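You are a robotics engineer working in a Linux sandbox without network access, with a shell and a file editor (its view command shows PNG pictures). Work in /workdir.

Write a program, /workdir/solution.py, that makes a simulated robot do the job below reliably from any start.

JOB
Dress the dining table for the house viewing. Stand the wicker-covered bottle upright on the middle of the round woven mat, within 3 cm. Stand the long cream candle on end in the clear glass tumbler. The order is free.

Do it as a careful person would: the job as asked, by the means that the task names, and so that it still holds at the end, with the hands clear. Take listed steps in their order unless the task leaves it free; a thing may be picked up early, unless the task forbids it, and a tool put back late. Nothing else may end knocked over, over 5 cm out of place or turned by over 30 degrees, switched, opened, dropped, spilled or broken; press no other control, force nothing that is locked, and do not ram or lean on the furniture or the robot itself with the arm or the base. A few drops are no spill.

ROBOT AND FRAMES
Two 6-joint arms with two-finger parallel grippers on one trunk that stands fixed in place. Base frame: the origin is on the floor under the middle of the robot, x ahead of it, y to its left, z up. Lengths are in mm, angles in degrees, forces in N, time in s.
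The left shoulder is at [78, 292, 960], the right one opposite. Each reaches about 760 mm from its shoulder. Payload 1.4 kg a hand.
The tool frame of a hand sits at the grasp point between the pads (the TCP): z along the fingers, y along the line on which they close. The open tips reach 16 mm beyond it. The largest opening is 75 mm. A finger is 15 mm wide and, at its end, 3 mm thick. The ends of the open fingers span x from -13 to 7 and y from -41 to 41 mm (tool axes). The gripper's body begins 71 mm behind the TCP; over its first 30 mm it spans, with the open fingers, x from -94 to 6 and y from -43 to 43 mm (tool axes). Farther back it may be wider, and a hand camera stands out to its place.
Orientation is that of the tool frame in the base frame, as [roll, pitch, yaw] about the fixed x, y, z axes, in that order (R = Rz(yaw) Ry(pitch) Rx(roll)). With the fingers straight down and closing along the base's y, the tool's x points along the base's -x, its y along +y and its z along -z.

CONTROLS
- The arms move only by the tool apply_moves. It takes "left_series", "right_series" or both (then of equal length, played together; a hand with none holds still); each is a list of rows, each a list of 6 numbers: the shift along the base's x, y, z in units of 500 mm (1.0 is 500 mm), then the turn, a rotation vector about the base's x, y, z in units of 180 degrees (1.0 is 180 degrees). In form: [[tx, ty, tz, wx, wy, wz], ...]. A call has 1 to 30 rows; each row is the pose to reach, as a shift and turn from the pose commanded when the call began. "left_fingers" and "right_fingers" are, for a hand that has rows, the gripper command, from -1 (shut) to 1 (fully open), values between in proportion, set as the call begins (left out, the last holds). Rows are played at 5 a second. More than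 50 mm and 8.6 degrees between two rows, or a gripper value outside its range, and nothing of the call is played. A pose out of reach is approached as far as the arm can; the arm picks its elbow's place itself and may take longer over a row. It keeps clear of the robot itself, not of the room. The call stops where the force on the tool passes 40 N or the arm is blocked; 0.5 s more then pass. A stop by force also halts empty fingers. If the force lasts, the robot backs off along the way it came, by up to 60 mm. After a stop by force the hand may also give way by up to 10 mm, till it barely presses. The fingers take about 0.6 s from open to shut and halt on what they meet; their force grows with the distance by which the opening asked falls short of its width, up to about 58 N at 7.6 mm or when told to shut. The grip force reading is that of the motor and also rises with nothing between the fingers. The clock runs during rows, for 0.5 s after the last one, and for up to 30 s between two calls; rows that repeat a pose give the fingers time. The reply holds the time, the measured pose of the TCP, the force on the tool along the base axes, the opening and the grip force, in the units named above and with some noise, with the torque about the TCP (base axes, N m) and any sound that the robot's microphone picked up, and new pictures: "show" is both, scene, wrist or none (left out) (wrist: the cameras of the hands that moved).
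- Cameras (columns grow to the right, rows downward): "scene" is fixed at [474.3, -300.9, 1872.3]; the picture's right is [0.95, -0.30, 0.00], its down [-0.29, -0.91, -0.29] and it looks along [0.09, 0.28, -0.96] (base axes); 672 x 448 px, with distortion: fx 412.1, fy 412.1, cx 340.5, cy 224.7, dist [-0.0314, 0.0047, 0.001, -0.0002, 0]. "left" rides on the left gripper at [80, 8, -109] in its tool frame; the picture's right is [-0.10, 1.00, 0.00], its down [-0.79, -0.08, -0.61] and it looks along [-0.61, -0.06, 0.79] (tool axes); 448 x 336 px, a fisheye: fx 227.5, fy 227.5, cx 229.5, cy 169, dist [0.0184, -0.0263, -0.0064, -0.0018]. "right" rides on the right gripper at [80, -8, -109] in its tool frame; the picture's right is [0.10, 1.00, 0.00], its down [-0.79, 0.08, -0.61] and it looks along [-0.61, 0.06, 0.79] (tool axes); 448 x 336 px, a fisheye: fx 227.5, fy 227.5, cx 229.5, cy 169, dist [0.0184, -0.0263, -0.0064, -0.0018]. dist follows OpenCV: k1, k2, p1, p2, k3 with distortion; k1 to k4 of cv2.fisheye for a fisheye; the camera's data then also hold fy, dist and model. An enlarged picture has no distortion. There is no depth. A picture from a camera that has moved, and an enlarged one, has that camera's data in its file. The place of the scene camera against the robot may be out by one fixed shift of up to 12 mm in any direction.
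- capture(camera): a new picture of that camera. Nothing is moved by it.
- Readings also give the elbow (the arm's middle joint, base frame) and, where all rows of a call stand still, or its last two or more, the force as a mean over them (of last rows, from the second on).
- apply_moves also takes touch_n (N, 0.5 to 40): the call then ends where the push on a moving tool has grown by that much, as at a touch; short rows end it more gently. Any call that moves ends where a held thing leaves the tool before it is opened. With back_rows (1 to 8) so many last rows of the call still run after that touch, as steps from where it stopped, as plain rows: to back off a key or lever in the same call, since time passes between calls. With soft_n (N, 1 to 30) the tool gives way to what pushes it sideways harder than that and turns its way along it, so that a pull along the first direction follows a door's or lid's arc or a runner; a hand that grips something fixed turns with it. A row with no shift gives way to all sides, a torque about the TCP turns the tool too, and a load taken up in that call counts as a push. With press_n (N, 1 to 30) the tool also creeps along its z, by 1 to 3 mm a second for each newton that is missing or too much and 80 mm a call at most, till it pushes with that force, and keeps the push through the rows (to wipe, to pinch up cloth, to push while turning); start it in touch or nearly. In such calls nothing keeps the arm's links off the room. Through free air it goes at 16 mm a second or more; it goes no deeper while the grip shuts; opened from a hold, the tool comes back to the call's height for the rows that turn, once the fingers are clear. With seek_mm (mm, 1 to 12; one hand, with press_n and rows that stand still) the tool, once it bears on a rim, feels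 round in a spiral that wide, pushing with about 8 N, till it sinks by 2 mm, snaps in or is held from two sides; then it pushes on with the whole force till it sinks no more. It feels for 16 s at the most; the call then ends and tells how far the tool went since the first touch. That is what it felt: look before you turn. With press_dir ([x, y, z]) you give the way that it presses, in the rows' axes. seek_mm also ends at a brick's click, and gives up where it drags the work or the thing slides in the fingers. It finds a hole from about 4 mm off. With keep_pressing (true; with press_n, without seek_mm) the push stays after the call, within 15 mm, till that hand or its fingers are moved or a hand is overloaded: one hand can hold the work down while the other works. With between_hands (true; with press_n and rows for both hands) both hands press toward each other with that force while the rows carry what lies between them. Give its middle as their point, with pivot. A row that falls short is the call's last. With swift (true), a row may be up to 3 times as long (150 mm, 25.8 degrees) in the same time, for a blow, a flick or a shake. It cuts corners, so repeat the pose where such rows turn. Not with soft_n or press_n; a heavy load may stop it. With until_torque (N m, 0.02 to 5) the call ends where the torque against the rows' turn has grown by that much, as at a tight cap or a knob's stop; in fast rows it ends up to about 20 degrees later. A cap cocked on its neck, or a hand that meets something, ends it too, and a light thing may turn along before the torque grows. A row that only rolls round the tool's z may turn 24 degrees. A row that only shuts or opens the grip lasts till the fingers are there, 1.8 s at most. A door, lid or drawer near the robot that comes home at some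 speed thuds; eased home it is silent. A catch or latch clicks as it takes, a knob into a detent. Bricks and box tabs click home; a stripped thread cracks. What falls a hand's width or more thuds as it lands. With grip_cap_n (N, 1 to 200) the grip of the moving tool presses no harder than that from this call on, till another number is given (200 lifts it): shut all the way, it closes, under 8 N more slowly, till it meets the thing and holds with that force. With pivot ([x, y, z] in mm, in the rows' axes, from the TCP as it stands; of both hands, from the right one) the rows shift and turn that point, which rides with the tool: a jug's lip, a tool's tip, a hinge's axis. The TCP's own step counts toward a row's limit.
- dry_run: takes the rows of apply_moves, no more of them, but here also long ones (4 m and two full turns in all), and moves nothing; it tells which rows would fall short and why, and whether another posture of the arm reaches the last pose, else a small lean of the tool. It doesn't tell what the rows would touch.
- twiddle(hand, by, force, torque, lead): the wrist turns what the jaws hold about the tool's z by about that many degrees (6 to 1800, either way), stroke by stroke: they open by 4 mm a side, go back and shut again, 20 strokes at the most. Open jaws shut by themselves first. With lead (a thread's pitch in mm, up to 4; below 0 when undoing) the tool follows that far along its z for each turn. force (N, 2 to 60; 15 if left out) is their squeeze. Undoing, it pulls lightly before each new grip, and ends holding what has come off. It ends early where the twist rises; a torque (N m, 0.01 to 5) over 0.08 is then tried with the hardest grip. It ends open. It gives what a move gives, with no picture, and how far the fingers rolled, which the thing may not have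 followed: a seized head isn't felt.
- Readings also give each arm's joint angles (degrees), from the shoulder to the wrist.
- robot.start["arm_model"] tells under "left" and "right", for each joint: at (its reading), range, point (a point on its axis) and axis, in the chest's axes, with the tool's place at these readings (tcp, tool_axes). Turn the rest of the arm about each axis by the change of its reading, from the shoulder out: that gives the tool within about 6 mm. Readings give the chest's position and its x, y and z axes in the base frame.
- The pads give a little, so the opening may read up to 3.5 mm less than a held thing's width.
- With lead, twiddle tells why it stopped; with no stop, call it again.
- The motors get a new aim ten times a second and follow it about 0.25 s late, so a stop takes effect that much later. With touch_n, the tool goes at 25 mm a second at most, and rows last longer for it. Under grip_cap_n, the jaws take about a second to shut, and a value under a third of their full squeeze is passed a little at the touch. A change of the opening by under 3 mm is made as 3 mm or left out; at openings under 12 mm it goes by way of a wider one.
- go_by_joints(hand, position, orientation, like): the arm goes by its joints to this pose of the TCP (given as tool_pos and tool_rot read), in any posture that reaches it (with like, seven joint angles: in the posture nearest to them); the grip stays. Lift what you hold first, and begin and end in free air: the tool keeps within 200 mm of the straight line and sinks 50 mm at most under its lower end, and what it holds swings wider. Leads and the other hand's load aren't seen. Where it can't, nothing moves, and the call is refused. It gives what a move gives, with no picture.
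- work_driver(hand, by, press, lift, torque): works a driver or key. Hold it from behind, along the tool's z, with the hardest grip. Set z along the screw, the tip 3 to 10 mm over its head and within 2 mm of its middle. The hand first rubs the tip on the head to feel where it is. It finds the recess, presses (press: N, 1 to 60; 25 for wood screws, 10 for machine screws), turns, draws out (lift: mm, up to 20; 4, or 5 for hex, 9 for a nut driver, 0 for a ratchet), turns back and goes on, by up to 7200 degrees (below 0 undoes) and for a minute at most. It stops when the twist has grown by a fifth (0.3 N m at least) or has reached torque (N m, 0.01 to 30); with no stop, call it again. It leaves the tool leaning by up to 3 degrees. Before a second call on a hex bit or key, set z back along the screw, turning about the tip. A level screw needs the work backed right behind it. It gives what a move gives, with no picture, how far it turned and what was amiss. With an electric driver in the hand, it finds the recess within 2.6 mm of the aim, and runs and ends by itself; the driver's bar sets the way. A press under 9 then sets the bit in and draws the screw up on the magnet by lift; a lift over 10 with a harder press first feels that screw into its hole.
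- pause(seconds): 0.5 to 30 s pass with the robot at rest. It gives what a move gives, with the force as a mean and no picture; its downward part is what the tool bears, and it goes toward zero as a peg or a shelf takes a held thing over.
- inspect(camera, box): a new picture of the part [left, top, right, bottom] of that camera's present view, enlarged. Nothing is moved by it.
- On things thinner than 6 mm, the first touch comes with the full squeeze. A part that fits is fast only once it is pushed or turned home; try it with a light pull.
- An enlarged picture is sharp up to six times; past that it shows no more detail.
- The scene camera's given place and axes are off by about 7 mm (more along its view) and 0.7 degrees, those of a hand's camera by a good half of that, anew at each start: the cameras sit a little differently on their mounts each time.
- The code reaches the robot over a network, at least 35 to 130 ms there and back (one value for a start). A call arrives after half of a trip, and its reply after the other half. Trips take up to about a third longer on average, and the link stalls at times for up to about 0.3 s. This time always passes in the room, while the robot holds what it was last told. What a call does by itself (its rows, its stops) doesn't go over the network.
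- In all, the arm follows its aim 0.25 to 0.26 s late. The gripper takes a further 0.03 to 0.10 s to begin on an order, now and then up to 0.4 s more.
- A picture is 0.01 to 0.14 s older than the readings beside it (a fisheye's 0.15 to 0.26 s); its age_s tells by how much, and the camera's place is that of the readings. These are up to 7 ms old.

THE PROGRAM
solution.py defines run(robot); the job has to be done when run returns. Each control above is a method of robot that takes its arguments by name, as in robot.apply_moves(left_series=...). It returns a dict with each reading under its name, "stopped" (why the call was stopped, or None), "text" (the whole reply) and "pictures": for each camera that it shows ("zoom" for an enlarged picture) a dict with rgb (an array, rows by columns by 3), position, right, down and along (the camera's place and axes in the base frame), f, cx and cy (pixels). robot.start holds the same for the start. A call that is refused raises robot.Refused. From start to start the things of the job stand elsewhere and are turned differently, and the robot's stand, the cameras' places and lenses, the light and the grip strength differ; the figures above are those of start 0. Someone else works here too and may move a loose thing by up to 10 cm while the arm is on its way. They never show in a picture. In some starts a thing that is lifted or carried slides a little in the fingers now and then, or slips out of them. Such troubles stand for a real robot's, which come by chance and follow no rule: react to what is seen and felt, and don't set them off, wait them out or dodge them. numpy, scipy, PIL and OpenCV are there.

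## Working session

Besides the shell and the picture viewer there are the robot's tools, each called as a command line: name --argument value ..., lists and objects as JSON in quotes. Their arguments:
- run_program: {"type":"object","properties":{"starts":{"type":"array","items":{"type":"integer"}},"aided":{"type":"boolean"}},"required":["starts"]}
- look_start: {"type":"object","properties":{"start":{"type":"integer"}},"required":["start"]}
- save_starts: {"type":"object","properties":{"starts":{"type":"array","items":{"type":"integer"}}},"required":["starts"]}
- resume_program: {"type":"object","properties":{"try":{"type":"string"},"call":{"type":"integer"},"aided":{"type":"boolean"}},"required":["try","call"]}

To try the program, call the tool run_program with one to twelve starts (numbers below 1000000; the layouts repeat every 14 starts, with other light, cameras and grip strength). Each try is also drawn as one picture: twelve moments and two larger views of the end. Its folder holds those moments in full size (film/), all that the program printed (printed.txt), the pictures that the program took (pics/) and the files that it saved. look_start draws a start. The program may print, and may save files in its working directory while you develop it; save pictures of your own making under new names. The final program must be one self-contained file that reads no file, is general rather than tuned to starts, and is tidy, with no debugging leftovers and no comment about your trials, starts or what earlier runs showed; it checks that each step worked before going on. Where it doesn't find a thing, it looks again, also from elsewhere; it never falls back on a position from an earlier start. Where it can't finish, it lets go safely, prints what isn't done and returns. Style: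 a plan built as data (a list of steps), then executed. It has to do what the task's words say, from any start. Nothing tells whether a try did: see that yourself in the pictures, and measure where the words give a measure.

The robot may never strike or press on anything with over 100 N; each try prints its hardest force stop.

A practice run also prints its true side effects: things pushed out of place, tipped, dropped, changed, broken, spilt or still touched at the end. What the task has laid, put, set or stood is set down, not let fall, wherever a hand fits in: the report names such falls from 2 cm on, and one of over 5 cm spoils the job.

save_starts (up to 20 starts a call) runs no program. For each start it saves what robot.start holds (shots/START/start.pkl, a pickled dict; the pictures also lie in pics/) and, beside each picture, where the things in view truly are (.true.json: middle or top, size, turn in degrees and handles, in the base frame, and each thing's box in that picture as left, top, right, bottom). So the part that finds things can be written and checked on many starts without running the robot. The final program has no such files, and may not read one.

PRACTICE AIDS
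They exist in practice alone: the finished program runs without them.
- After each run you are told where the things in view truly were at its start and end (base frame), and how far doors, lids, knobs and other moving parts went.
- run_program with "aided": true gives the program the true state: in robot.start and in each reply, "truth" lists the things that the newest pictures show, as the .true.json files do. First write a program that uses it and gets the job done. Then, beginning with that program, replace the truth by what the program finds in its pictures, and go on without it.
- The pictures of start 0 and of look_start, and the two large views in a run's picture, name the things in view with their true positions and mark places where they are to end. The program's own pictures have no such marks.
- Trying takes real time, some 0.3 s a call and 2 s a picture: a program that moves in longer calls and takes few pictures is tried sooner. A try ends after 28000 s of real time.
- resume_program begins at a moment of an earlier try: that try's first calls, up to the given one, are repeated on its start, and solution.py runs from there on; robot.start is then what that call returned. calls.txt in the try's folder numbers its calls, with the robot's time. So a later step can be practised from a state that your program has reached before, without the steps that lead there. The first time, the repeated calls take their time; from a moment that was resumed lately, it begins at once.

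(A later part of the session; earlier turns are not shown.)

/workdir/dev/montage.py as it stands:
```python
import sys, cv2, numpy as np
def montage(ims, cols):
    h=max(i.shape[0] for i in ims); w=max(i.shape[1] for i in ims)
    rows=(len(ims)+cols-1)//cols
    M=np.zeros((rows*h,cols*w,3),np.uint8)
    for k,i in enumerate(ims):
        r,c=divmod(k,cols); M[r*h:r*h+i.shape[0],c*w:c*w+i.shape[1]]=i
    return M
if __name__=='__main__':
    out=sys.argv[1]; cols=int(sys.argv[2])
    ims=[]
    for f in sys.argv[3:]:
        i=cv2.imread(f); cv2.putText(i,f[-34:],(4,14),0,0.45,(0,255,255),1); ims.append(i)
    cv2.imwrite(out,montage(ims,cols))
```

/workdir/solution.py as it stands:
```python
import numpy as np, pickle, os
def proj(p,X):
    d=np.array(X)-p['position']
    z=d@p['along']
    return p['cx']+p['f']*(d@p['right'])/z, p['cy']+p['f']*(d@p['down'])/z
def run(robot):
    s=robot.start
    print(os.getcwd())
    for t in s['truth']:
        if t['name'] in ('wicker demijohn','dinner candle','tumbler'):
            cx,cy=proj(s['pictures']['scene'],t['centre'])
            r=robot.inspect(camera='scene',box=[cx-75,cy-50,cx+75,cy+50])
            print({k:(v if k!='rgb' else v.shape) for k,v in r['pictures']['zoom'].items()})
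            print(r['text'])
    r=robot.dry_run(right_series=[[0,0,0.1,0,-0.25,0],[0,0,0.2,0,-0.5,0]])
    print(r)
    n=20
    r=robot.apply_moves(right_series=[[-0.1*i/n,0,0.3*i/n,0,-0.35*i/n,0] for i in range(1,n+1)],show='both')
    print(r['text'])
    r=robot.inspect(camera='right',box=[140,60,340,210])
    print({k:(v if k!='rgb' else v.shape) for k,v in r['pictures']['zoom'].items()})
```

View /workdir/dev/m1.png

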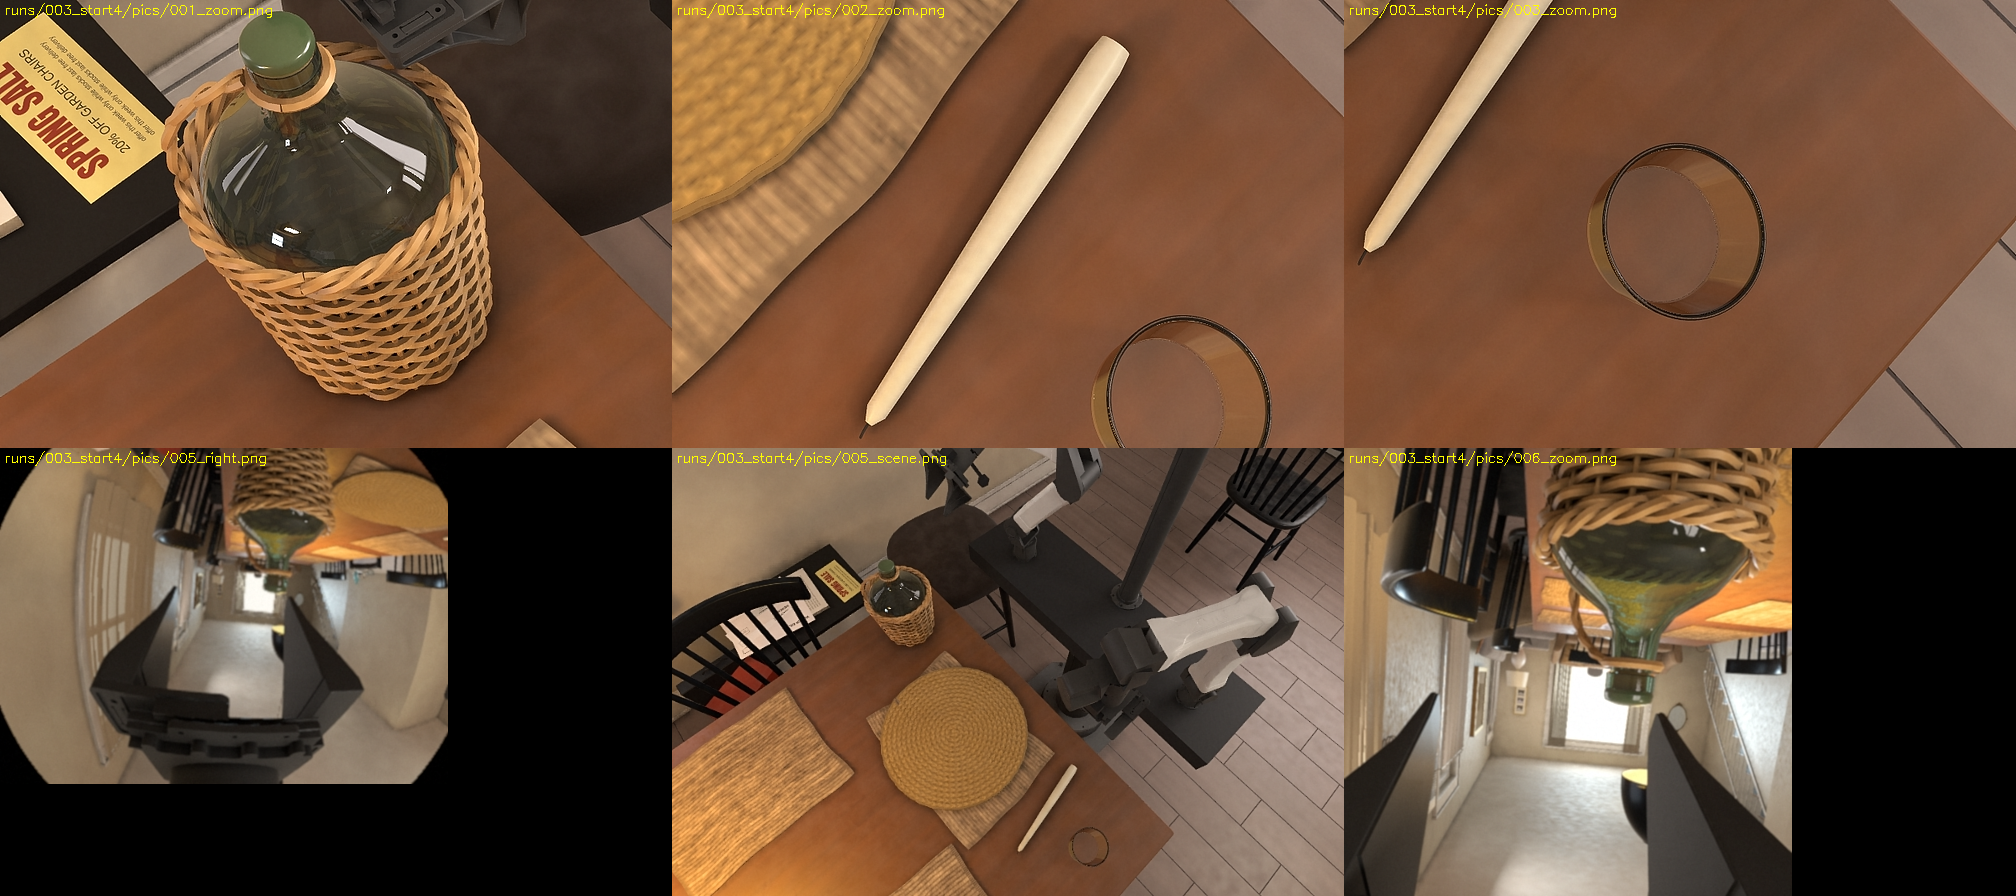

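View /workdir/runs/003_start4/film.png

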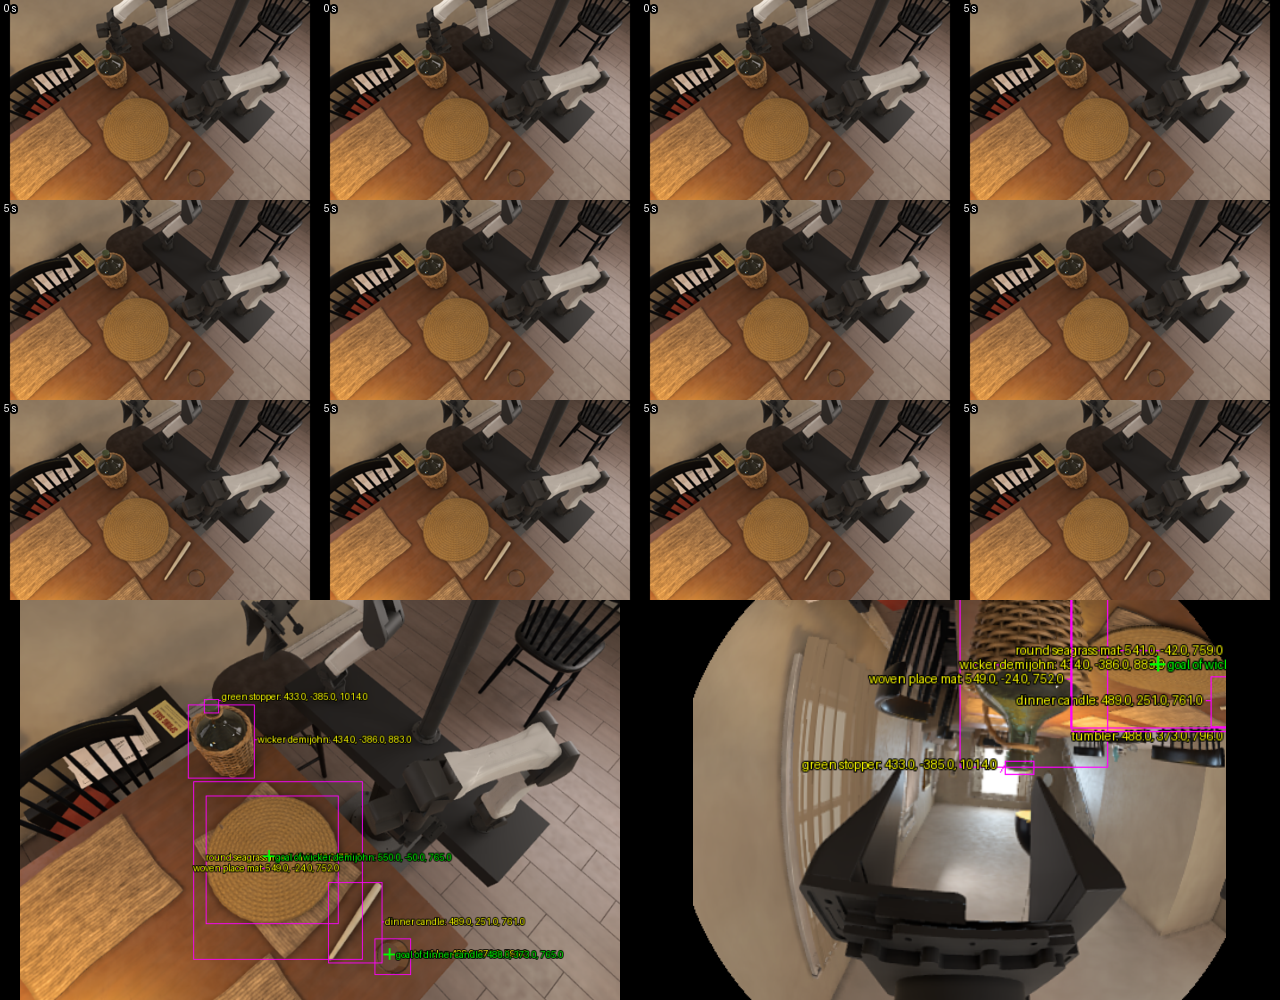

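```bash
cd /workdir && cat > dev/lib0.py <<'E'
import numpy as np, cv2, pickle
from scipy.spatial.transform import Rotation as Rot
UP=np.array([0,0,1.])
def unit(v): v=np.asarray(v,float); return v/np.linalg.norm(v)
def heading(a): a=np.radians(a); return np.array([np.cos(a),np.sin(a),0.])
def turn(axis,deg): return Rot.from_rotvec(unit(axis)*np.radians(deg)).as_matrix()
def aim(az,dip,roll=0):
    z=heading(az)*np.cos(np.radians(dip))-UP*np.sin(np.radians(dip)); y=heading(az+90)
    return np.column_stack([np.cross(y,z),y,z])@turn(UP,roll)
class Kin:
    def __init__(s,m,chest):
        P=np.array(m['point'])+chest; A=np.array(m['axis']); at=np.array(m['at'])
        s.base=np.array([P[0,0],P[0,1],P[1,2]]); s.off=np.linalg.norm((P[1]-P[0])[:2])
        s.l1=np.linalg.norm(P[3]-P[1]); s.l2=np.linalg.norm(P[4]-P[3])
        d4=np.cross(A[4],A[5]); s.l3=abs((P[5]-P[4])@d4)
        tcp=np.array(m['tcp'])+chest
        w=P[5]+A[5]*((P[6]-P[5])@A[5]); s.l4=np.linalg.norm(tcp-w)
        out=np.cross(A[1],UP); f=P[4]-P[3]
        s.bend=at[1]+at[3]-np.degrees(np.arctan2(f@out,f[2]))
        s.sign=A[0,2]
        s.rng=np.array(m['range'])[[0,1,3,4,5,6]]
    def ik(s,p,R):
        w=p-s.l4*R[:,2]-s.base; az=np.degrees(np.arctan2(w[1],w[0]))
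        o,l=heading(az),heading(az+90); z=R[:,2]
        p4=np.arctan2(z@o,z[2])%(2*np.pi); side=np.degrees(np.arcsin(np.clip(z@l,-1,1)))
        r=np.hypot(w[0],w[1])-s.off-s.l3*np.sin(p4); h=w[2]-s.l3*np.cos(p4)
        c=(r*r+h*h-s.l1**2-s.l2**2)/(2*s.l1*s.l2)
        if abs(c)>1: return None
        e=np.arccos(c); q2=np.degrees(np.arctan2(r,h)-np.arctan2(s.l2*np.sin(e),s.l1+s.l2*np.cos(e)))
        q3=np.degrees(e)+s.bend; q4=np.degrees(p4)-q2-q3
        x0=o*np.cos(p4)-UP*np.sin(p4); q6=np.degrees(np.arctan2(np.cross(x0,R[:,0])@z,x0@R[:,0]))
        return np.array([s.sign*az,q2,q3,q4,90-s.sign*side,s.sign*q6])
    def fk(s,q,links=False):
        az=s.sign*q[0]; o,l=heading(az),heading(az+90)
        d=lambda a:o*np.sin(np.radians(a))+UP*np.cos(np.radians(a))
        sh=s.base+s.off*o; el=sh+s.l1*d(q[1]); j4=el+s.l2*d(q[1]+q[2]-s.bend); p4=q[1]+q[2]+q[3]
        w=j4+s.l3*d(p4); side=np.radians(s.sign*(90-q[4])); z=d(p4)*np.cos(side)+l*np.sin(side)
        x=turn(z,s.sign*q[5])@d(p4+90); R=np.column_stack([x,np.cross(z,x),z])
        if links: return np.array([sh,el,j4,w,w+s.l4*z]),R
        return w+s.l4*z,R
    def margin(s,q): return -999 if q is None else float(np.min(np.minimum(q-s.rng[:,0],s.rng[:,1]-q)))
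class Arm:
    def __init__(s,robot,side,st):
        s.robot=robot; s.side=side; s.st=st
        s.k=Kin(robot.start['arm_model'][side],np.array(robot.start['chest position']))
    @property
    def p(s): return np.array(s.st['r'][s.side+'_tool_pos'])
    @property
    def R(s): return Rot.from_euler('xyz',s.st['r'][s.side+'_tool_rot'],degrees=True).as_matrix()
    @property
    def q(s): return np.array(s.st['r'][s.side+'_joint angles'])[[0,1,3,4,5,6]]
    def play(s,poses,fingers=None,**kw):
        p0,R0=s.p,s.R
        for i in range(0,len(poses),30):
            ch=poses[i:i+30]
            rows=[list((p-p0)/500)+list(Rot.from_matrix(R@R0.T).as_rotvec()/np.pi) for p,R in ch]
            a={s.side+'_series':rows}
            if fingers is not None: a[s.side+'_fingers']=fingers
            k=dict(kw)
            if i+30<len(poses): k.pop('show',None)
            r=s.robot.apply_moves(**a,**k); s.st['r']=r
            if r['stopped']: print('STOPPED',r['stopped']); break
            p0,R0=ch[-1]
        return r
    def line(s,p,R=None,step=25,**kw):
        p0,R0=s.p,s.R; R=R0 if R is None else R; p=np.asarray(p,float)
        v=Rot.from_matrix(R@R0.T).as_rotvec()
        n=max(1,int(np.ceil(max(np.linalg.norm(p-p0)/step,np.degrees(np.linalg.norm(v))/6))))
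        return s.play([(p0+(p-p0)*i/n,Rot.from_rotvec(v*i/n).as_matrix()@R0) for i in range(1,n+1)],**kw)
    def joints(s,p,R,step=30,**kw):
        q0=s.k.ik(s.p,s.R); q1=s.k.ik(np.asarray(p,float),R); print('goto',np.round(q1),s.k.margin(q1))
        n=1
        while True:
            P=[s.k.fk(q0+(q1-q0)*i/n) for i in range(n+1)]
            if all(np.linalg.norm(a[0]-b[0])<step and Rot.from_matrix(a[1]@b[1].T).magnitude()<np.radians(6) for a,b in zip(P,P[1:])): break
            n+=1
        return s.play(P[1:],**kw)
    def grip(s,f,n=6,**kw): return s.play([(s.p,s.R)]*n,fingers=f,**kw)
    def say(s,tag=''):
        r=s.st['r']; print(tag,'t',r['time'],np.round(s.p,1),r[s.side+'_tool_rot'],'F',r[s.side+'_ft_force'],'open',r[s.side+'_opening'],r[s.side+'_gripper_force'],'q',s.q)
def project(c,X):
    d=np.asarray(X,float)-c['position']; x,y,z=d@c['right'],d@c['down'],d@c['along']
    if c.get('model')=='fisheye':
        r=np.hypot(x,y)+1e-9; t=np.arctan2(r,z); k=c['dist']; g=t*(1+k[0]*t**2+k[1]*t**4+k[2]*t**6+k[3]*t**8)/r
        u,v=x*g,y*g
    else:
        u,v=x/z,y/z
        if 'dist' in c:
            k1,k2,p1,p2,k3=c['dist']; r2=u*u+v*v; g=1+k1*r2+k2*r2**2+k3*r2**3
            u,v=u*g+2*p1*u*v+p2*(r2+2*u*u),v*g+p1*(r2+2*v*v)+2*p2*u*v
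    return np.stack([c['cx']+c['f']*u,c['cy']+c.get('fy',c['f'])*v],-1)
def zoom(robot,cam,c,X,half):
    u,v=project(c,X); H,W=c['rgb'].shape[:2]
    return robot.inspect(camera=cam,box=[max(0,u-half),max(0,v-half),min(W,u+half),min(H,v+half)])['pictures']['zoom']
def truth(r,name):
    for t in r['truth']:
        if name in t['name']: return t
E
python3 - <<'E'
import sys; sys.path.insert(0,'/workdir/dev')
from lib0 import *
for s in (0,3,7):
  d=pickle.load(open(f'/workdir/shots/{s}/start.pkl','rb'))
  for side in ('left','right'):
    k=Kin(d['arm_model'][side],np.array(d['chest position']))
    R=Rot.from_euler('xyz',d[side+'_tool_rot'],degrees=True).as_matrix()
    print(k.l1,k.l2,k.l3,k.l4,k.bend,np.round(k.ik(np.array(d[side+'_tool_pos']),R),1),d[side+'_joint angles'])
k=Kin(d['arm_model']['right'],np.array(d['chest position']))
R=Rot.from_euler('xyz',[-179.2, 63.0, -179.8],degrees=True).as_matrix()
q=k.ik(np.array([229.2, -448.9, 1036.2]),R);print(q,k.fk(q)[0])
E
cat > dev/e1.py <<'E'
def run(robot):
    st={'r':robot.start}; L=Arm(robot,'left',st); Rr=Arm(robot,'right',st)
    sc=robot.start['pictures']['scene']
    b=np.array(truth(robot.start,'stopper')['centre'])
    r=L.joints([560,120,960],aim(-30,0)); L.say()
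    zoom(robot,'scene',sc,L.p-80*L.R[:,2],90)
    r=L.joints([560,120,960],aim(-30,0,90)); L.say()
    zoom(robot,'scene',sc,L.p-80*L.R[:,2],90)
    L.grip(-1); L.say()
    zoom(robot,'scene',sc,L.p-80*L.R[:,2],90)
    L.grip(1)
    Rr.line(Rr.p+[-30,0,140],aim(0,60))
    for az,dip,back in ((0,25,110),(-35,25,110),(35,25,110),(0,35,40)):
        R=aim(az,dip)
        r=Rr.joints(b+[0,0,-20]-R[:,2]*back,R,show='wrist'); Rr.say()
        zoom(robot,'right',r['pictures']['right'],b+[0,0,-40],70)
E
cat dev/lib0.py dev/e1.py > solution.py
```

```text
264.04226934337606 252.2314809852252 74.03872291600018 172.0045303380331 13.758746101080632 [29.  -2.3 93.4 88.6 89.6 28.9] [24.8, 6.0, 0.0, 86.2, 87.5, 89.6, 24.7]
264.0112497603086 252.2497373635897 73.93397724199991 172.06283791480493 13.757524707440353 [-32.7  -1.8  93.8  87.5  90.5 -32.4] [-28.2, 6.3, 0.0, 86.6, 86.6, 90.6, -27.9]
264.001571965017 252.23707102644528 73.99208022599979 171.96875322221578 13.754033270849533 [ 8.9 -6.4 97.2 89.3 89.6  8.9] [7.5, 2.7, 0.0, 89.7, 87.6, 89.6, 7.5]
263.98549202560355 252.18699411349507 74.01931750399999 172.0347741687145 13.764240328120394 [-26.8   2.  123.3  54.7  89.8 -26.9] [-23.0, 10.8, 0.0, 114.8, 54.4, 89.8, -23.1]
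263.9672896402127 252.24771554961606 74.0823590910001 171.95186385149367 13.769236778510944 [43.3 -4.  95.1 88.7 90.3 43.2] [37.2, 3.0, 0.0, 89.3, 87.4, 90.3, 37.1]
263.9246293925596 252.27518704779504 73.94429741199991 172.00225602370395 13.762309212716445 [-31.6  21.1  99.6  58.8  90.6 -31.4] [-28.3, 29.6, 0.0, 88.6, 61.4, 90.6, -28.1]
[-83.77361633 -32.36322737 135.37439431  63.67554909  27.80622421
 -75.43022873] [ 229.2 -448.9 1036.2]
```

run_program --starts '[5]' --aided true

```text
start 5: the program ran to its end; ended at 26 s after 16 calls; force stops 0; side effects: none; picture: runs/004_start5/film.png
truly, at the start (base frame, mm): wicker demijohn middle [549.0, -340.0, 883.0], turned -90.0 degrees; round seagrass mat middle [541.0, -42.0, 759.0], turned -91.0 degrees; dinner candle middle [554.0, 273.0, 761.0], turned 10.0 degrees; tumbler middle [500.0, 385.0, 796.0], turned -145.0 degrees; green stopper middle [550.0, -340.0, 1014.0], turned -90.0 degrees; woven place mat middle [548.0, -25.0, 752.0], its own corners [[409.0, -253.0, 753.0], [686.0, -234.0, 753.0], [690.0, 196.0, 753.0], [382.0, 169.0, 753.0]], 94% lying open
truly, at the end (base frame, mm): wicker demijohn middle [549.0, -340.0, 883.0], turned -90.0 degrees; round seagrass mat middle [541.0, -42.0, 759.0], turned -91.0 degrees; dinner candle middle [554.0, 273.0, 761.0], turned 10.0 degrees; tumbler middle [500.0, 385.0, 796.0], turned -145.0 degrees; green stopper middle [550.0, -340.0, 1014.0], turned -90.0 degrees; woven place mat middle [548.0, -25.0, 752.0], its own corners [[409.0, -253.0, 753.0], [686.0, -234.0, 753.0], [690.0, 196.0, 753.0], [382.0, 169.0, 753.0]], 94% lying open
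goto [ 15.  34. 131. -74.  75.   0.] 13.53928520205993
 t 5.2 [559.7 116.5 966.5] [-43.4, 89.6, -73.4] F [0.4, -1.8, 3.1] open 74.9 0.1 q [ 15.7  24.7 128.2 -63.2  75.7   0.4]
goto [ 15.  34. 131. -74.  75. -90.] 13.53928520205993
 t 9.1 [561.  123.8 956.5] [90.0, 0.0, 60.3] F [-0.8, 0.7, 1.8] open 74.9 0.1 q [ 21.5  33.9 131.8 -75.7  81.8 -90. ]
 t 11.5 [560.8 123.5 956.7] [89.6, -0.1, 60.3] F [0.4, 0.6, 1.4] open 0.0 40.6 q [ 21.6  34.2 131.8 -76.4  81.9 -90.1]
goto [-10. -21. 139.  -3.  81.  -4.] 36.23305493671006
 t 17.7 [ 450.1 -337.9 1047.4] [179.6, 65.5, 179.7] F [-0.3, 1.3, 2.2] open 74.9 0.1 q [ -8.5 -17.3 126.8   5.3  82.1  -3.4]
goto [ 21.  -5. 123.  12. 139.  32.] 39.446966493905194
 t 19.7 [ 466.  -286.8 1035.5] [179.3, 64.7, 144.8] F [-4.3, -3.9, -2.8] open 74.9 0.0 q [ 16.4  -4.2 115.4  15.7 134.5  28. ]
goto [-34.   5. 110.  26.  32. -47.] 30.442218703114584
 t 23.6 [ 472.  -393.7 1035.3] [179.9, 64.6, -145.5] F [3.0, -1.5, -1.5] open 74.9 0.3 q [-29.    5.5 103.3  28.   36.  -40.7]
goto [ -7.  -1. 120.   6.  84.  -4.] 55.02018868014389
 t 25.6 [ 515.9 -341.5 1018.9] [-179.3, 54.8, -178.9] F [6.0, -0.6, 2.0] open 74.9 0.0 q [ -6.9   3.7 106.9  14.8  84.2  -4.6]
```

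```bash
cd /workdir && python3 - <<'E'
import re
s=open('dev/lib0.py').read()
s=s.replace("s.l4=np.linalg.norm(tcp-w)","s.tool=np.array(m['tool_axes'])@(tcp-w)")
s=s.replace("w=p-s.l4*R[:,2]-s.base","w=p-R@s.tool-s.base").replace("w+s.l4*z","w+R@s.tool")
open('dev/lib0.py','w').write(s)
E
python3 - <<'E'
import sys; sys.path.insert(0,'/workdir/dev')
from lib0 import *
for s in (0,3,7):
  d=pickle.load(open(f'/workdir/shots/{s}/start.pkl','rb'))
  for side in ('left','right'):
    k=Kin(d['arm_model'][side],np.array(d['chest position']))
    R=Rot.from_euler('xyz',d[side+'_tool_rot'],degrees=True).as_matrix()
    print(k.tool,np.round(k.ik(np.array(d[side+'_tool_pos']),R),1),d[side+'_joint angles'])
k=Kin(d['arm_model']['right'],np.array(d['chest position']))
R=Rot.from_euler('xyz',[-179.2, 63.0, -179.8],degrees=True).as_matrix()
q=k.ik(np.array([229.2, -448.9, 1036.2]),R);print(q,k.fk(q)[0])
E
ls runs/004_start5/pics; python3 dev/montage.py dev/m1.png 4 runs/004_start5/pics/0*zoom.png runs/004_start5/pics/015_right.png
```

```text
[ 4.40139752e+01 -2.68082363e-02  1.66284805e+02] [24.8  6.  86.1 87.6 89.6 24.7] [24.8, 6.0, 0.0, 86.2, 87.5, 89.6, 24.7]
[ 4.39471615e+01 -1.52072898e-02  1.66355243e+02] [-28.2   6.3  86.6  86.6  90.5 -27.9] [-28.2, 6.3, 0.0, 86.6, 86.6, 90.6, -27.9]
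[ 4.39530207e+01 -5.52578898e-03  1.66261609e+02] [ 7.5  2.7 89.7 87.6 89.6  7.5] [7.5, 2.7, 0.0, 89.7, 87.6, 89.6, 7.5]
[ 4.40104783e+01 -1.21496234e-02  1.66311062e+02] [-23.   10.8 114.8  54.4  89.8 -23.1] [-23.0, 10.8, 0.0, 114.8, 54.4, 89.8, -23.1]
[4.39676269e+01 2.01346918e-03 1.66239553e+02] [37.2  3.  89.3 87.3 90.2 37.1] [37.2, 3.0, 0.0, 89.3, 87.4, 90.3, 37.1]
[ 4.40317034e+01 -1.02194776e-02  1.66268258e+02] [-28.3  29.6  88.5  61.5  90.7 -28.1] [-28.3, 29.6, 0.0, 88.6, 61.4, 90.6, -28.1]
[-74.37266757 -35.17852832 129.83348045  56.45799295  31.22872545
 -57.57647402] [ 229.2 -448.9 1036.2]
000_left.json
000_left.png
000_right.json
000_right.png
000_scene.json
000_scene.png
003_zoom.json
003_zoom.png
005_zoom.json
005_zoom.png
008_zoom.json
008_zoom.png
011_right.json
011_right.png
013_zoom.json
013_zoom.png
014_right.json
014_right.png
015_zoom.json
015_zoom.png
016_right.json
016_right.png
018_zoom.json
018_zoom.png
019_right.json
019_right.png
020_zoom.json
020_zoom.png[ WARN:0@0.075] global loadsave.cpp:275 findDecoder imread_('runs/004_start5/pics/015_right.png'): can't open/read file: check file path/integrity
Traceback (most recent call last):
  File "/workdir/dev/montage.py", line 14, in <module>
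    cv2.imwrite(out,montage(ims,cols))
                    ~~~~~~~^^^^^^^^^^
  File "/workdir/dev/montage.py", line 3, in montage
    h=max(i.shape[0] for i in ims); w=max(i.shape[1] for i in ims)
  File "/workdir/dev/montage.py", line 3, in <genexpr>
    h=max(i.shape[0] for i in ims); w=max(i.shape[1] for i in ims)
          ^^^^^^^
AttributeError: 'NoneType' object has no attribute 'shape'
```

View /workdir/dev/m1.png

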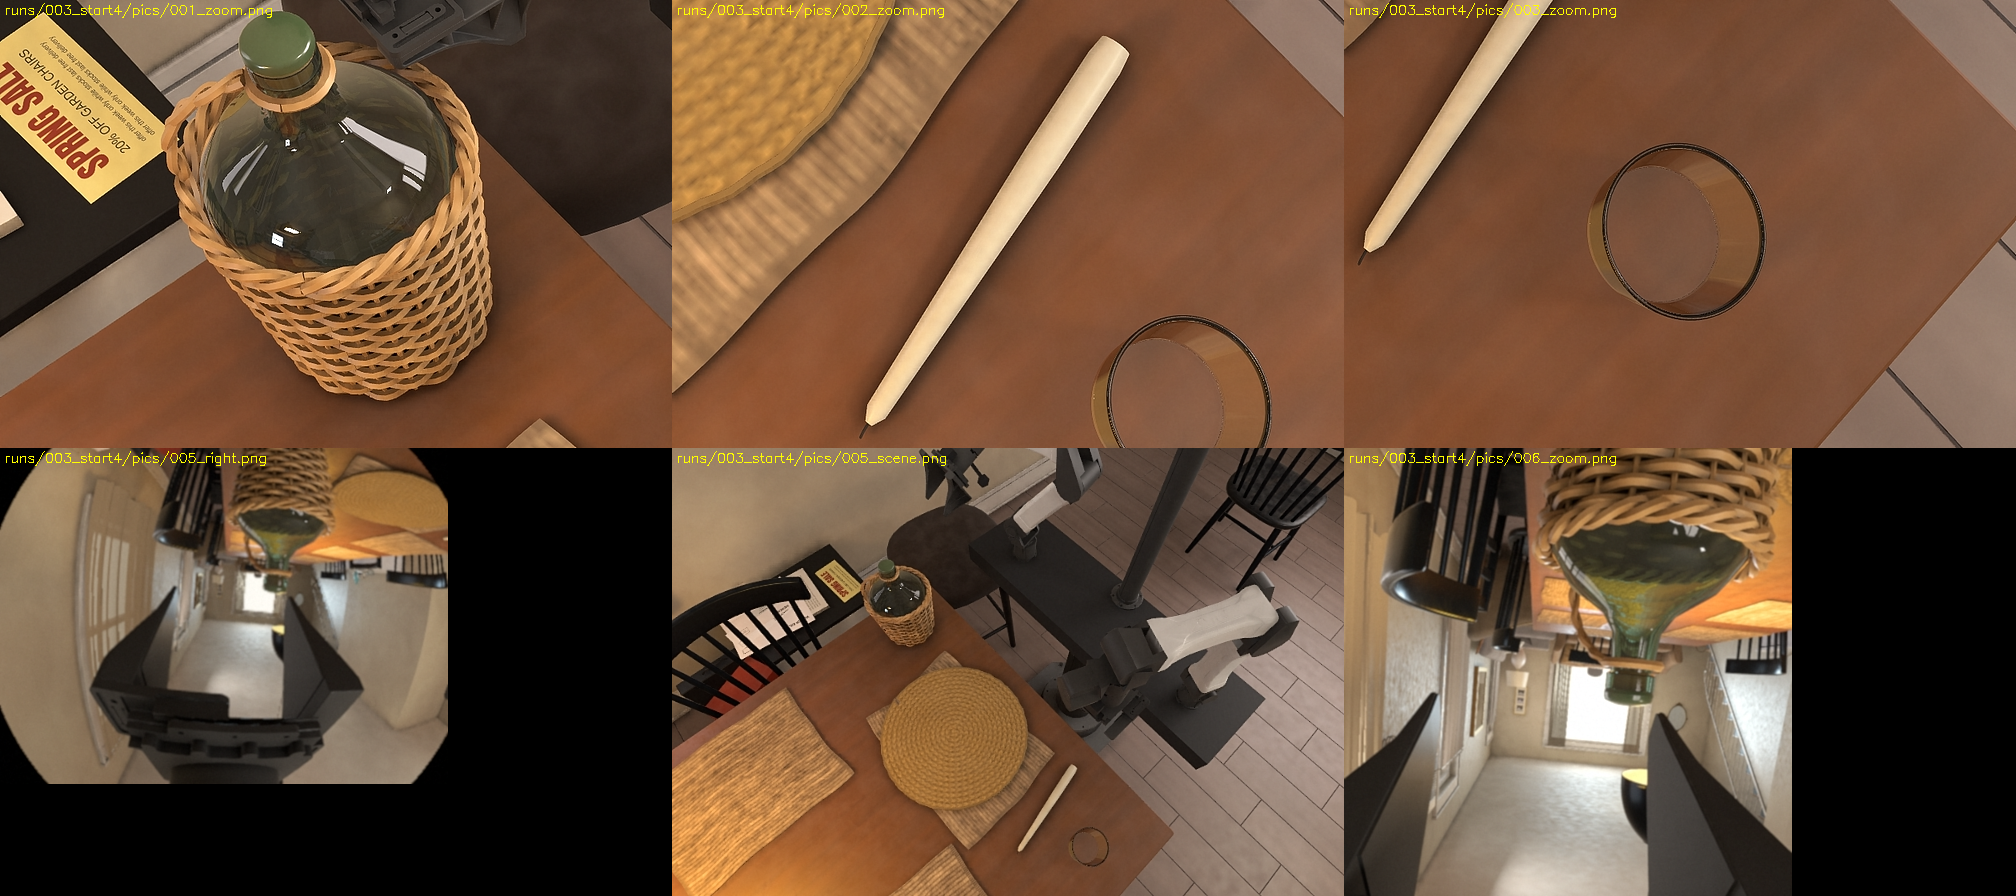

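```bash
cd /workdir && python3 dev/montage.py dev/m1.png 4 runs/004_start5/pics/0*zoom.png runs/004_start5/pics/019_right.png
```

```text
(no output)
```

View /workdir/dev/m1.png

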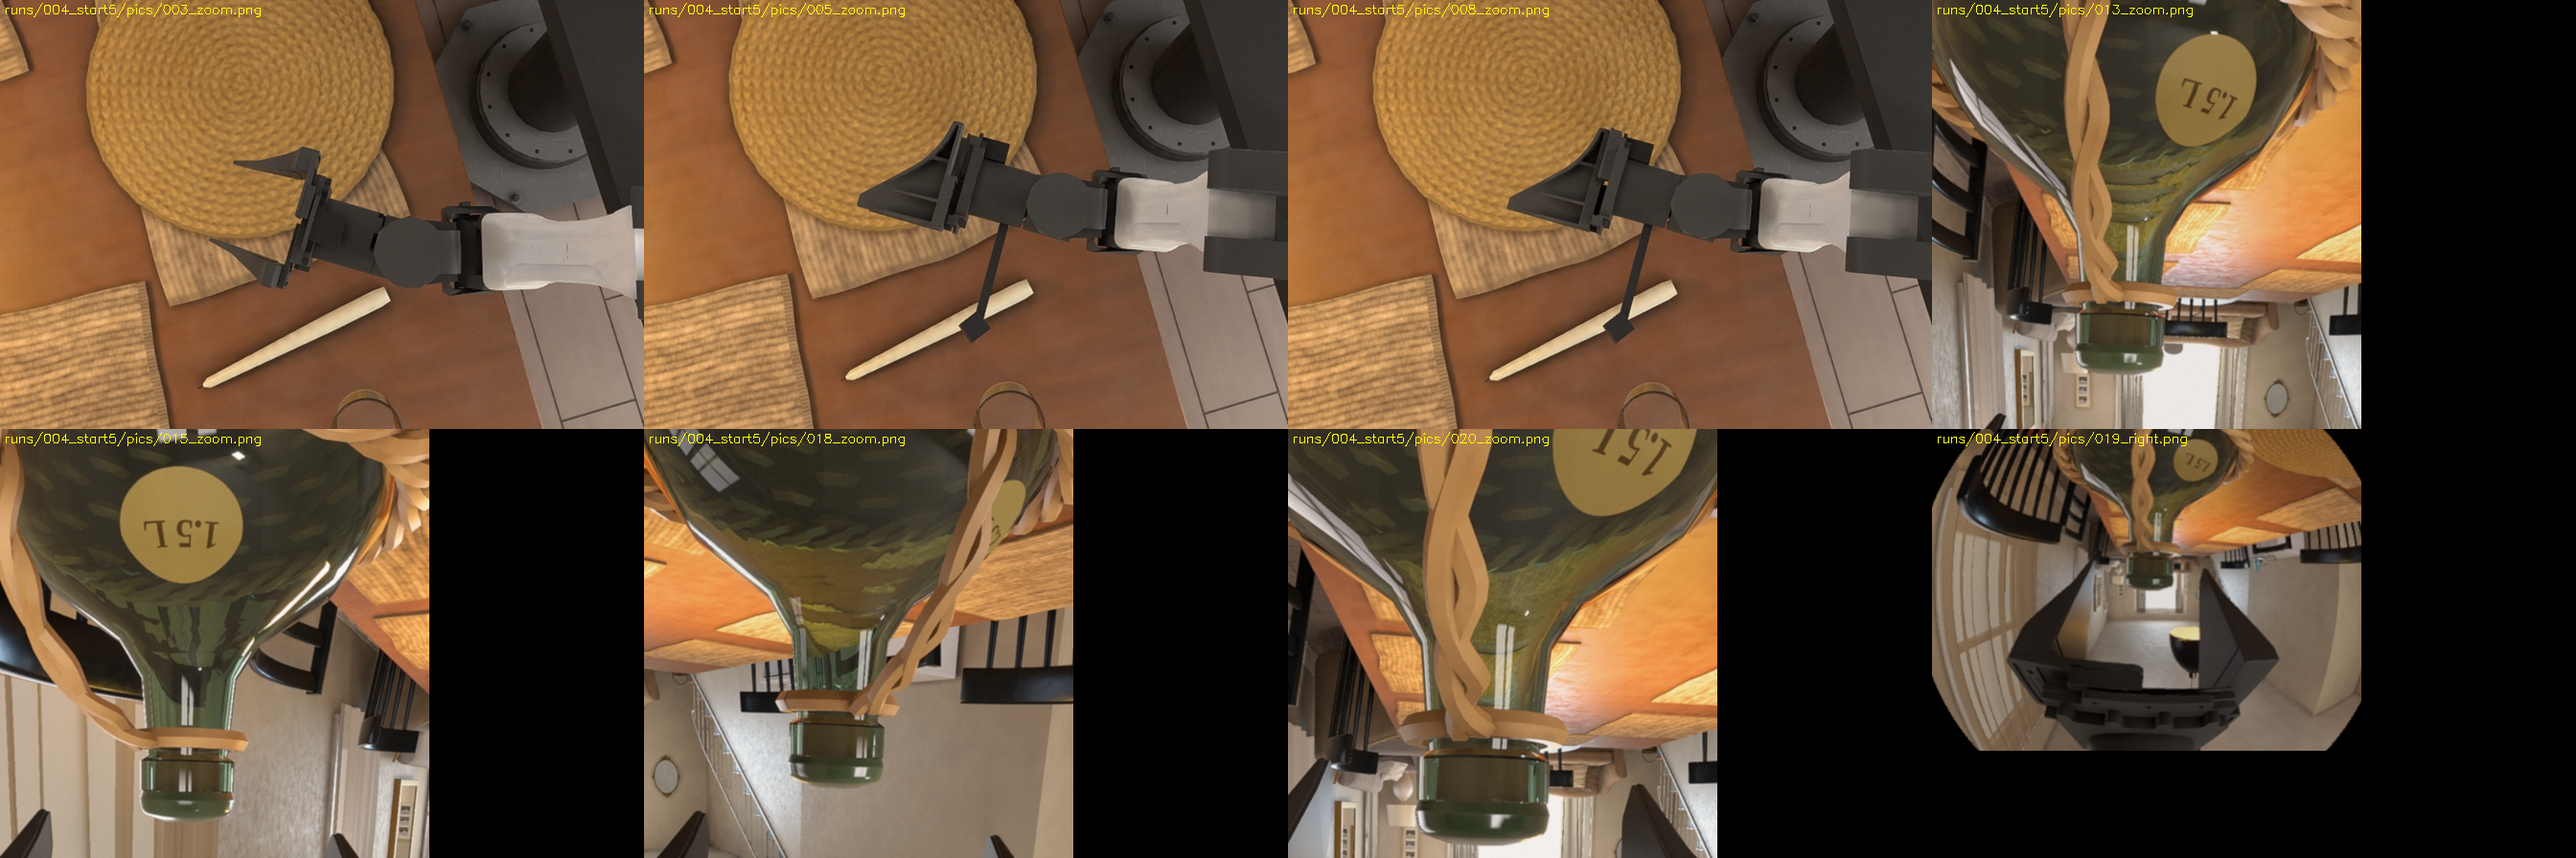

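```bash
cd /workdir && cat > dev/e2.py <<'E'
def show(r,*names):
    for n in names:
        t=truth(r,n); print('    ',n,t and {k:t[k] for k in ('centre','yaw','tilt','foot_top_z')})
def run(robot):
    st={'r':robot.start}; L=Arm(robot,'left',st); A=Arm(robot,'right',st)
    sc=robot.start['pictures']['scene']
    b=np.array(truth(robot.start,'stopper')['centre']); b[2]=993
    m=np.array(truth(robot.start,'seagrass')['centre'])
    A.line(A.p+[-30,0,140],aim(0,60))
    R=aim(-5,35)
    g=b+R@[6,0,6]
    r=A.joints(g-R[:,2]*90,R,show='both'); A.say(); show(r,'stopper')
    b=np.array(truth(r,'stopper')['centre']); b[2]=993; g=b+R@[6,0,6]
    r=A.line(g-R[:,2]*45,R,step=12,show='wrist'); A.say()
    r=A.line(g,R,step=10); A.say('at')
    r=A.line(g,R,step=10,show='wrist'); A.say('at2')
    r=A.grip(-1,show='both'); A.say('grip'); show(r,'stopper','demi')
    zoom(robot,'scene',sc,b,50)
    p=A.p; R=A.R
    for i in range(4):
        r=A.line(A.p+[0,0,12],step=4,show='scene'); A.say('lift'); show(r,'stopper','demi')
    r=robot.pause(seconds=1); st['r']=r; A.say('pause')
    d=m-np.array(truth(r,'demi')['centre']); d[2]=0
    r=A.line(A.p+d,turn(UP,30)@A.R,step=12,show='both'); A.say('over'); show(r,'stopper','demi','seagrass')
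    for i in range(8):
        r=A.line(A.p+[0,0,-6],step=3,show='scene'); A.say('down'); show(r,'demi')
    r=A.grip(1,show='both'); A.say('open'); show(r,'stopper','demi')
    r=A.line(A.p-A.R[:,2]*90,step=12,show='both'); A.say('back'); show(r,'stopper','demi')
E
cat dev/lib0.py dev/e2.py > solution.py
```

```text
(no output)
```

run_program --starts '[5]' --aided true

```text
start 5: the program ran to its end; ended at 34 s after 23 calls; force stops 0; side effects: round mat was pushed out of place; placemat was pushed out of place; demijohn is still touched; picture: runs/005_start5/film.png
truly, at the start (base frame, mm): wicker demijohn middle [549.0, -340.0, 883.0], turned -90.0 degrees; round seagrass mat middle [541.0, -42.0, 759.0], turned -91.0 degrees; dinner candle middle [554.0, 273.0, 761.0], turned 10.0 degrees; tumbler middle [500.0, 385.0, 796.0], turned -145.0 degrees; green stopper middle [550.0, -340.0, 1014.0], turned -90.0 degrees; woven place mat middle [548.0, -25.0, 752.0], its own corners [[409.0, -253.0, 753.0], [686.0, -234.0, 753.0], [690.0, 196.0, 753.0], [382.0, 169.0, 753.0]], 94% lying open
truly, at the end (base frame, mm): wicker demijohn middle [536.0, -102.0, 893.0], turned -62.0 degrees; round seagrass mat middle [541.0, 144.0, 759.0], turned -91.0 degrees; dinner candle middle [550.0, 345.0, 761.0], turned 5.0 degrees; tumbler middle [500.0, 385.0, 796.0], turned -145.0 degrees; green stopper middle [514.0, -90.0, 1023.0], turned -59.0 degrees; woven place mat middle [546.0, 131.0, 752.0], its own corners [[407.0, -87.0, 753.0], [685.0, -65.0, 753.0], [693.0, 337.0, 753.0], [380.0, 314.0, 753.0]], 91% lying open
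 'foot_top_z': [756.0, 762.0]}
down t 23.0 [ 558.7  -82.4 1000. ] [-171.4, 48.0, -152.5] F [0.8, -3.6, -0.2] open 37.4 53.7 q [26.  27.8 76.2 27.9 97.5 -1. ]
     demi {'centre': [553.0, -99.0, 889.0], 'yaw': -65.0, 'tilt': 6, 'foot_top_z': [745.0, 1033.0]}
down t 24.0 [ 562.8  -79.9 1000.2] [-171.4, 49.4, -152.5] F [5.2, -1.1, 2.3] open 37.4 54.0 q [26.  27.8 77.2 25.5 97.4 -1. ]
     demi {'centre': [556.0, -98.0, 889.0], 'yaw': -65.0, 'tilt': 6, 'foot_top_z': [745.0, 1034.0]}
down t 25.0 [ 567.6  -77.4 1000.3] [-171.3, 51.2, -152.4] F [4.8, -1.9, 0.7] open 37.4 54.4 q [26.  27.7 78.2 22.7 97.5 -1. ]
     demi {'centre': [558.0, -97.0, 890.0], 'yaw': -64.0, 'tilt': 7, 'foot_top_z': [744.0, 1036.0]}
down t 25.9 [ 570.9  -75.8 1000.2] [-171.2, 52.4, -152.3] F [3.3, -2.1, 1.0] open 37.4 53.3 q [26.  27.7 79.  20.8 97.5 -1. ]
     demi {'centre': [560.0, -96.0, 890.0], 'yaw': -63.0, 'tilt': 7, 'foot_top_z': [743.0, 1037.0]}
down t 26.9 [ 574.2  -74.2 1000.4] [-171.1, 53.7, -152.2] F [3.7, -2.3, 2.1] open 37.4 53.2 q [26.  27.7 79.9 18.6 97.5 -1.1]
     demi {'centre': [562.0, -96.0, 891.0], 'yaw': -63.0, 'tilt': 8, 'foot_top_z': [743.0, 1038.0]}
down t 27.9 [ 577.4  -72.6 1000.5] [-171.0, 55.2, -152.1] F [5.7, -0.5, 2.9] open 37.4 52.6 q [26.  27.6 81.1 16.  97.5 -1.1]
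     demi {'centre': [564.0, -95.0, 891.0], 'yaw': -62.0, 'tilt': 8, 'foot_top_z': [742.0, 1040.0]}
down t 28.9 [ 579.3  -71.3 1000.6] [-170.9, 56.1, -152.1] F [5.2, -2.7, 3.2] open 37.4 53.3 q [26.  27.4 82.  14.3 97.5 -1.1]
     demi {'centre': [565.0, -95.0, 891.0], 'yaw': -62.0, 'tilt': 8, 'foot_top_z': [742.0, 1040.0]}
down t 29.9 [ 581.8  -70.  1000.3] [-170.8, 57.4, -152.0] F [2.0, -3.6, 3.1] open 37.4 52.7 q [26.  27.4 82.9 12.2 97.5 -1.1]
     demi {'centre': [567.0, -94.0, 891.0], 'yaw': -61.0, 'tilt': 9, 'foot_top_z': [742.0, 1041.0]}
open t 31.9 [575.6 -60.1 994.9] [-176.6, 56.9, -155.1] F [2.7, -2.7, 1.8] open 74.9 0.1 q [26.2 27.4 83.6 12.1 94.6  0.7]
     stopper {'centre': [564.0, -89.0, 1020.0], 'yaw': -57.0, 'tilt': 5, 'foot_top_z': [1004.0, 1037.0]}
     demi {'centre': [561.0, -101.0, 888.0], 'yaw': -60.0, 'tilt': 5, 'foot_top_z': [745.0, 1031.0]}
back t 34.0 [ 504.5  -76.4 1027.4] [-178.0, 55.1, -155.0] F [9.3, 2.3, 2.1] open 74.9 0.1 q [28.1 11.9 95.7 17.4 94.6  1.8]
     stopper {'centre': [514.0, -90.0, 1023.0], 'yaw': -59.0, 'tilt': 11, 'foot_top_z': [1004.0, 1042.0]}
     demi {'centre': [536.0, -102.0, 893.0], 'yaw': -62.0, 'tilt': 11, 'foot_top_z': [740.0, 1046.0]}
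```

```bash
cd /workdir && head -32 runs/005_start5/printed.txt | cut -c1-170; ls runs/005_start5/pics/*.png | tr '\n' ' ' | sed 's#runs/005_start5/pics/##g'
```

```text
goto [ -4.  -5. 112.  18.  90.   0.] 63.09343442693033
 t 3.9 [ 474.9 -330.9 1035.6] [-179.6, 54.8, 176.0] F [-4.9, 0.8, -2.6] open 74.9 0.1 q [-4.200e+00 -5.900e+00  1.124e+02  1.870e+01  9.020e+01 -1.000e-01]
     stopper {'centre': [550.0, -340.0, 1014.0], 'yaw': -90.0, 'tilt': 0, 'foot_top_z': [1000.0, 1028.0]}
 t 5.3 [ 515.1 -336.2 1011. ] [179.8, 54.7, 174.9] F [-4.4, 0.1, -1.2] open 74.9 0.1 q [ -4.5   3.6 108.8  13.   90.3   0.4]
at t 6.9 [ 551.7 -341.2  985.9] [179.8, 55.0, 174.6] F [-3.6, -0.1, -0.8] open 74.9 0.0 q [ -4.7  12.3 104.8   7.9  90.4   0.4]
at2 t 7.7 [ 555.8 -340.6  989.8] [179.8, 56.3, 174.7] F [-0.3, 0.4, 1.0] open 74.9 0.0 q [ -4.6  12.4 104.7   6.7  90.4   0.4]
grip t 9.8 [ 555.9 -339.7  989.8] [-179.9, 56.2, 175.3] F [-0.7, 0.2, 0.3] open 37.8 54.4 q [-4.500e+00  1.240e+01  1.047e+02  6.700e+00  9.030e+01  1.000e-01]
     stopper {'centre': [550.0, -341.0, 1015.0], 'yaw': -90.0, 'tilt': 2, 'foot_top_z': [1000.0, 1029.0]}
     demi {'centre': [549.0, -340.0, 883.0], 'yaw': -90.0, 'tilt': 0, 'foot_top_z': [750.0, 1016.0]}
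lift t 11.1 [ 554.2 -340.5  990.5] [-179.3, 55.2, 175.9] F [-6.2, 0.9, -6.0] open 37.4 54.9 q [ -4.5  12.5 103.6   8.7  90.4  -0.2]
     stopper {'centre': [548.0, -341.0, 1015.0], 'yaw': -90.0, 'tilt': 2, 'foot_top_z': [1000.0, 1030.0]}
     demi {'centre': [548.0, -340.0, 883.0], 'yaw': -90.0, 'tilt': 0, 'foot_top_z': [750.0, 1017.0]}
lift t 12.3 [ 549.5 -341.2  991.7] [-178.7, 53.2, 176.2] F [-4.7, 0.2, -6.0] open 37.4 53.7 q [ -4.5  12.5 101.9  12.4  90.6  -0.5]
     stopper {'centre': [544.0, -342.0, 1016.0], 'yaw': -90.0, 'tilt': 2, 'foot_top_z': [1001.0, 1031.0]}
     demi {'centre': [546.0, -341.0, 884.0], 'yaw': -90.0, 'tilt': 1, 'foot_top_z': [749.0, 1019.0]}
lift t 13.5 [ 543.3 -341.9  993.6] [-178.6, 50.8, 176.1] F [-4.2, 1.4, -8.7] open 37.4 53.8 q [-4.6 12.5 99.9 16.7 90.9 -0.5]
     stopper {'centre': [538.0, -343.0, 1017.0], 'yaw': -90.0, 'tilt': 3, 'foot_top_z': [1002.0, 1032.0]}
     demi {'centre': [543.0, -342.0, 886.0], 'yaw': -91.0, 'tilt': 2, 'foot_top_z': [749.0, 1023.0]}
lift t 14.7 [ 536.5 -341.2  992.2] [-178.6, 47.6, 176.1] F [-8.5, 0.9, -11.5] open 37.4 53.8 q [-4.6 13.2 97.5 21.6 90.9 -0.4]
     stopper {'centre': [532.0, -342.0, 1015.0], 'yaw': -90.0, 'tilt': 2, 'foot_top_z': [1000.0, 1030.0]}
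     demi {'centre': [531.0, -340.0, 884.0], 'yaw': -91.0, 'tilt': 1, 'foot_top_z': [749.0, 1018.0]}
pause t 16.3 [ 536.5 -341.1  992.2] [-178.6, 47.6, 176.1] F [-4.7, 0.5, -8.9] open 37.4 53.8 q [-4.6 13.1 97.5 21.7 90.9 -0.4]
over t 22.0 [ 560.6  -87.9 1001.1] [-169.6, 47.8, -151.9] F [-8.4, -8.7, -7.8] open 37.4 54.0 q [25.8 27.8 76.2 28.  98.7 -1.6]
     stopper {'centre': [556.0, -91.0, 1021.0], 'yaw': -65.0, 'tilt': 5, 'foot_top_z': [1004.0, 1037.0]}
     demi {'centre': [556.0, -107.0, 890.0], 'yaw': -66.0, 'tilt': 7, 'foot_top_z': [745.0, 1035.0]}
     seagrass {'centre': [543.0, 132.0, 759.0], 'yaw': -91.0, 'tilt': 0, 'foot_top_z': [756.0, 762.0]}
down t 23.0 [ 558.7  -82.4 1000. ] [-171.4, 48.0, -152.5] F [0.8, -3.6, -0.2] open 37.4 53.7 q [26.  27.8 76.2 27.9 97.5 -1. ]
     demi {'centre': [553.0, -99.0, 889.0], 'yaw': -65.0, 'tilt': 6, 'foot_top_z': [745.0, 1033.0]}
down t 24.0 [ 562.8  -79.9 1000.2] [-171.4, 49.4, -152.5] F [5.2, -1.1, 2.3] open 37.4 54.0 q [26.  27.8 77.2 25.5 97.4 -1. ]
     demi {'centre': [556.0, -98.0, 889.0], 'yaw': -65.0, 'tilt': 6, 'foot_top_z': [745.0, 1034.0]}
down t 25.0 [ 567.6  -77.4 1000.3] [-171.3, 51.2, -152.4] F [4.8, -1.9, 0.7] open 37.4 54.4 q [26.  27.7 78.2 22.7 97.5 -1. ]
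     demi {'centre': [558.0, -97.0, 890.0], 'yaw': -64.0, 'tilt': 7, 'foot_top_z': [744.0, 1036.0]}
000_left.png 000_right.png 000_scene.png 002_right.png 002_scene.png 003_right.png 005_right.png 006_right.png 006_scene.png 007_zoom.png 008_scene.png 009_scene.png 010_scene.png 011_scene.png 013_right.png 013_scene.png 014_scene.png 015_scene.png 016_scene.png 017_scene.png 018_scene.png 019_scene.png 020_scene.png 021_scene.png 022_right.png 022_scene.png 023_right.png 023_scene.png 
```

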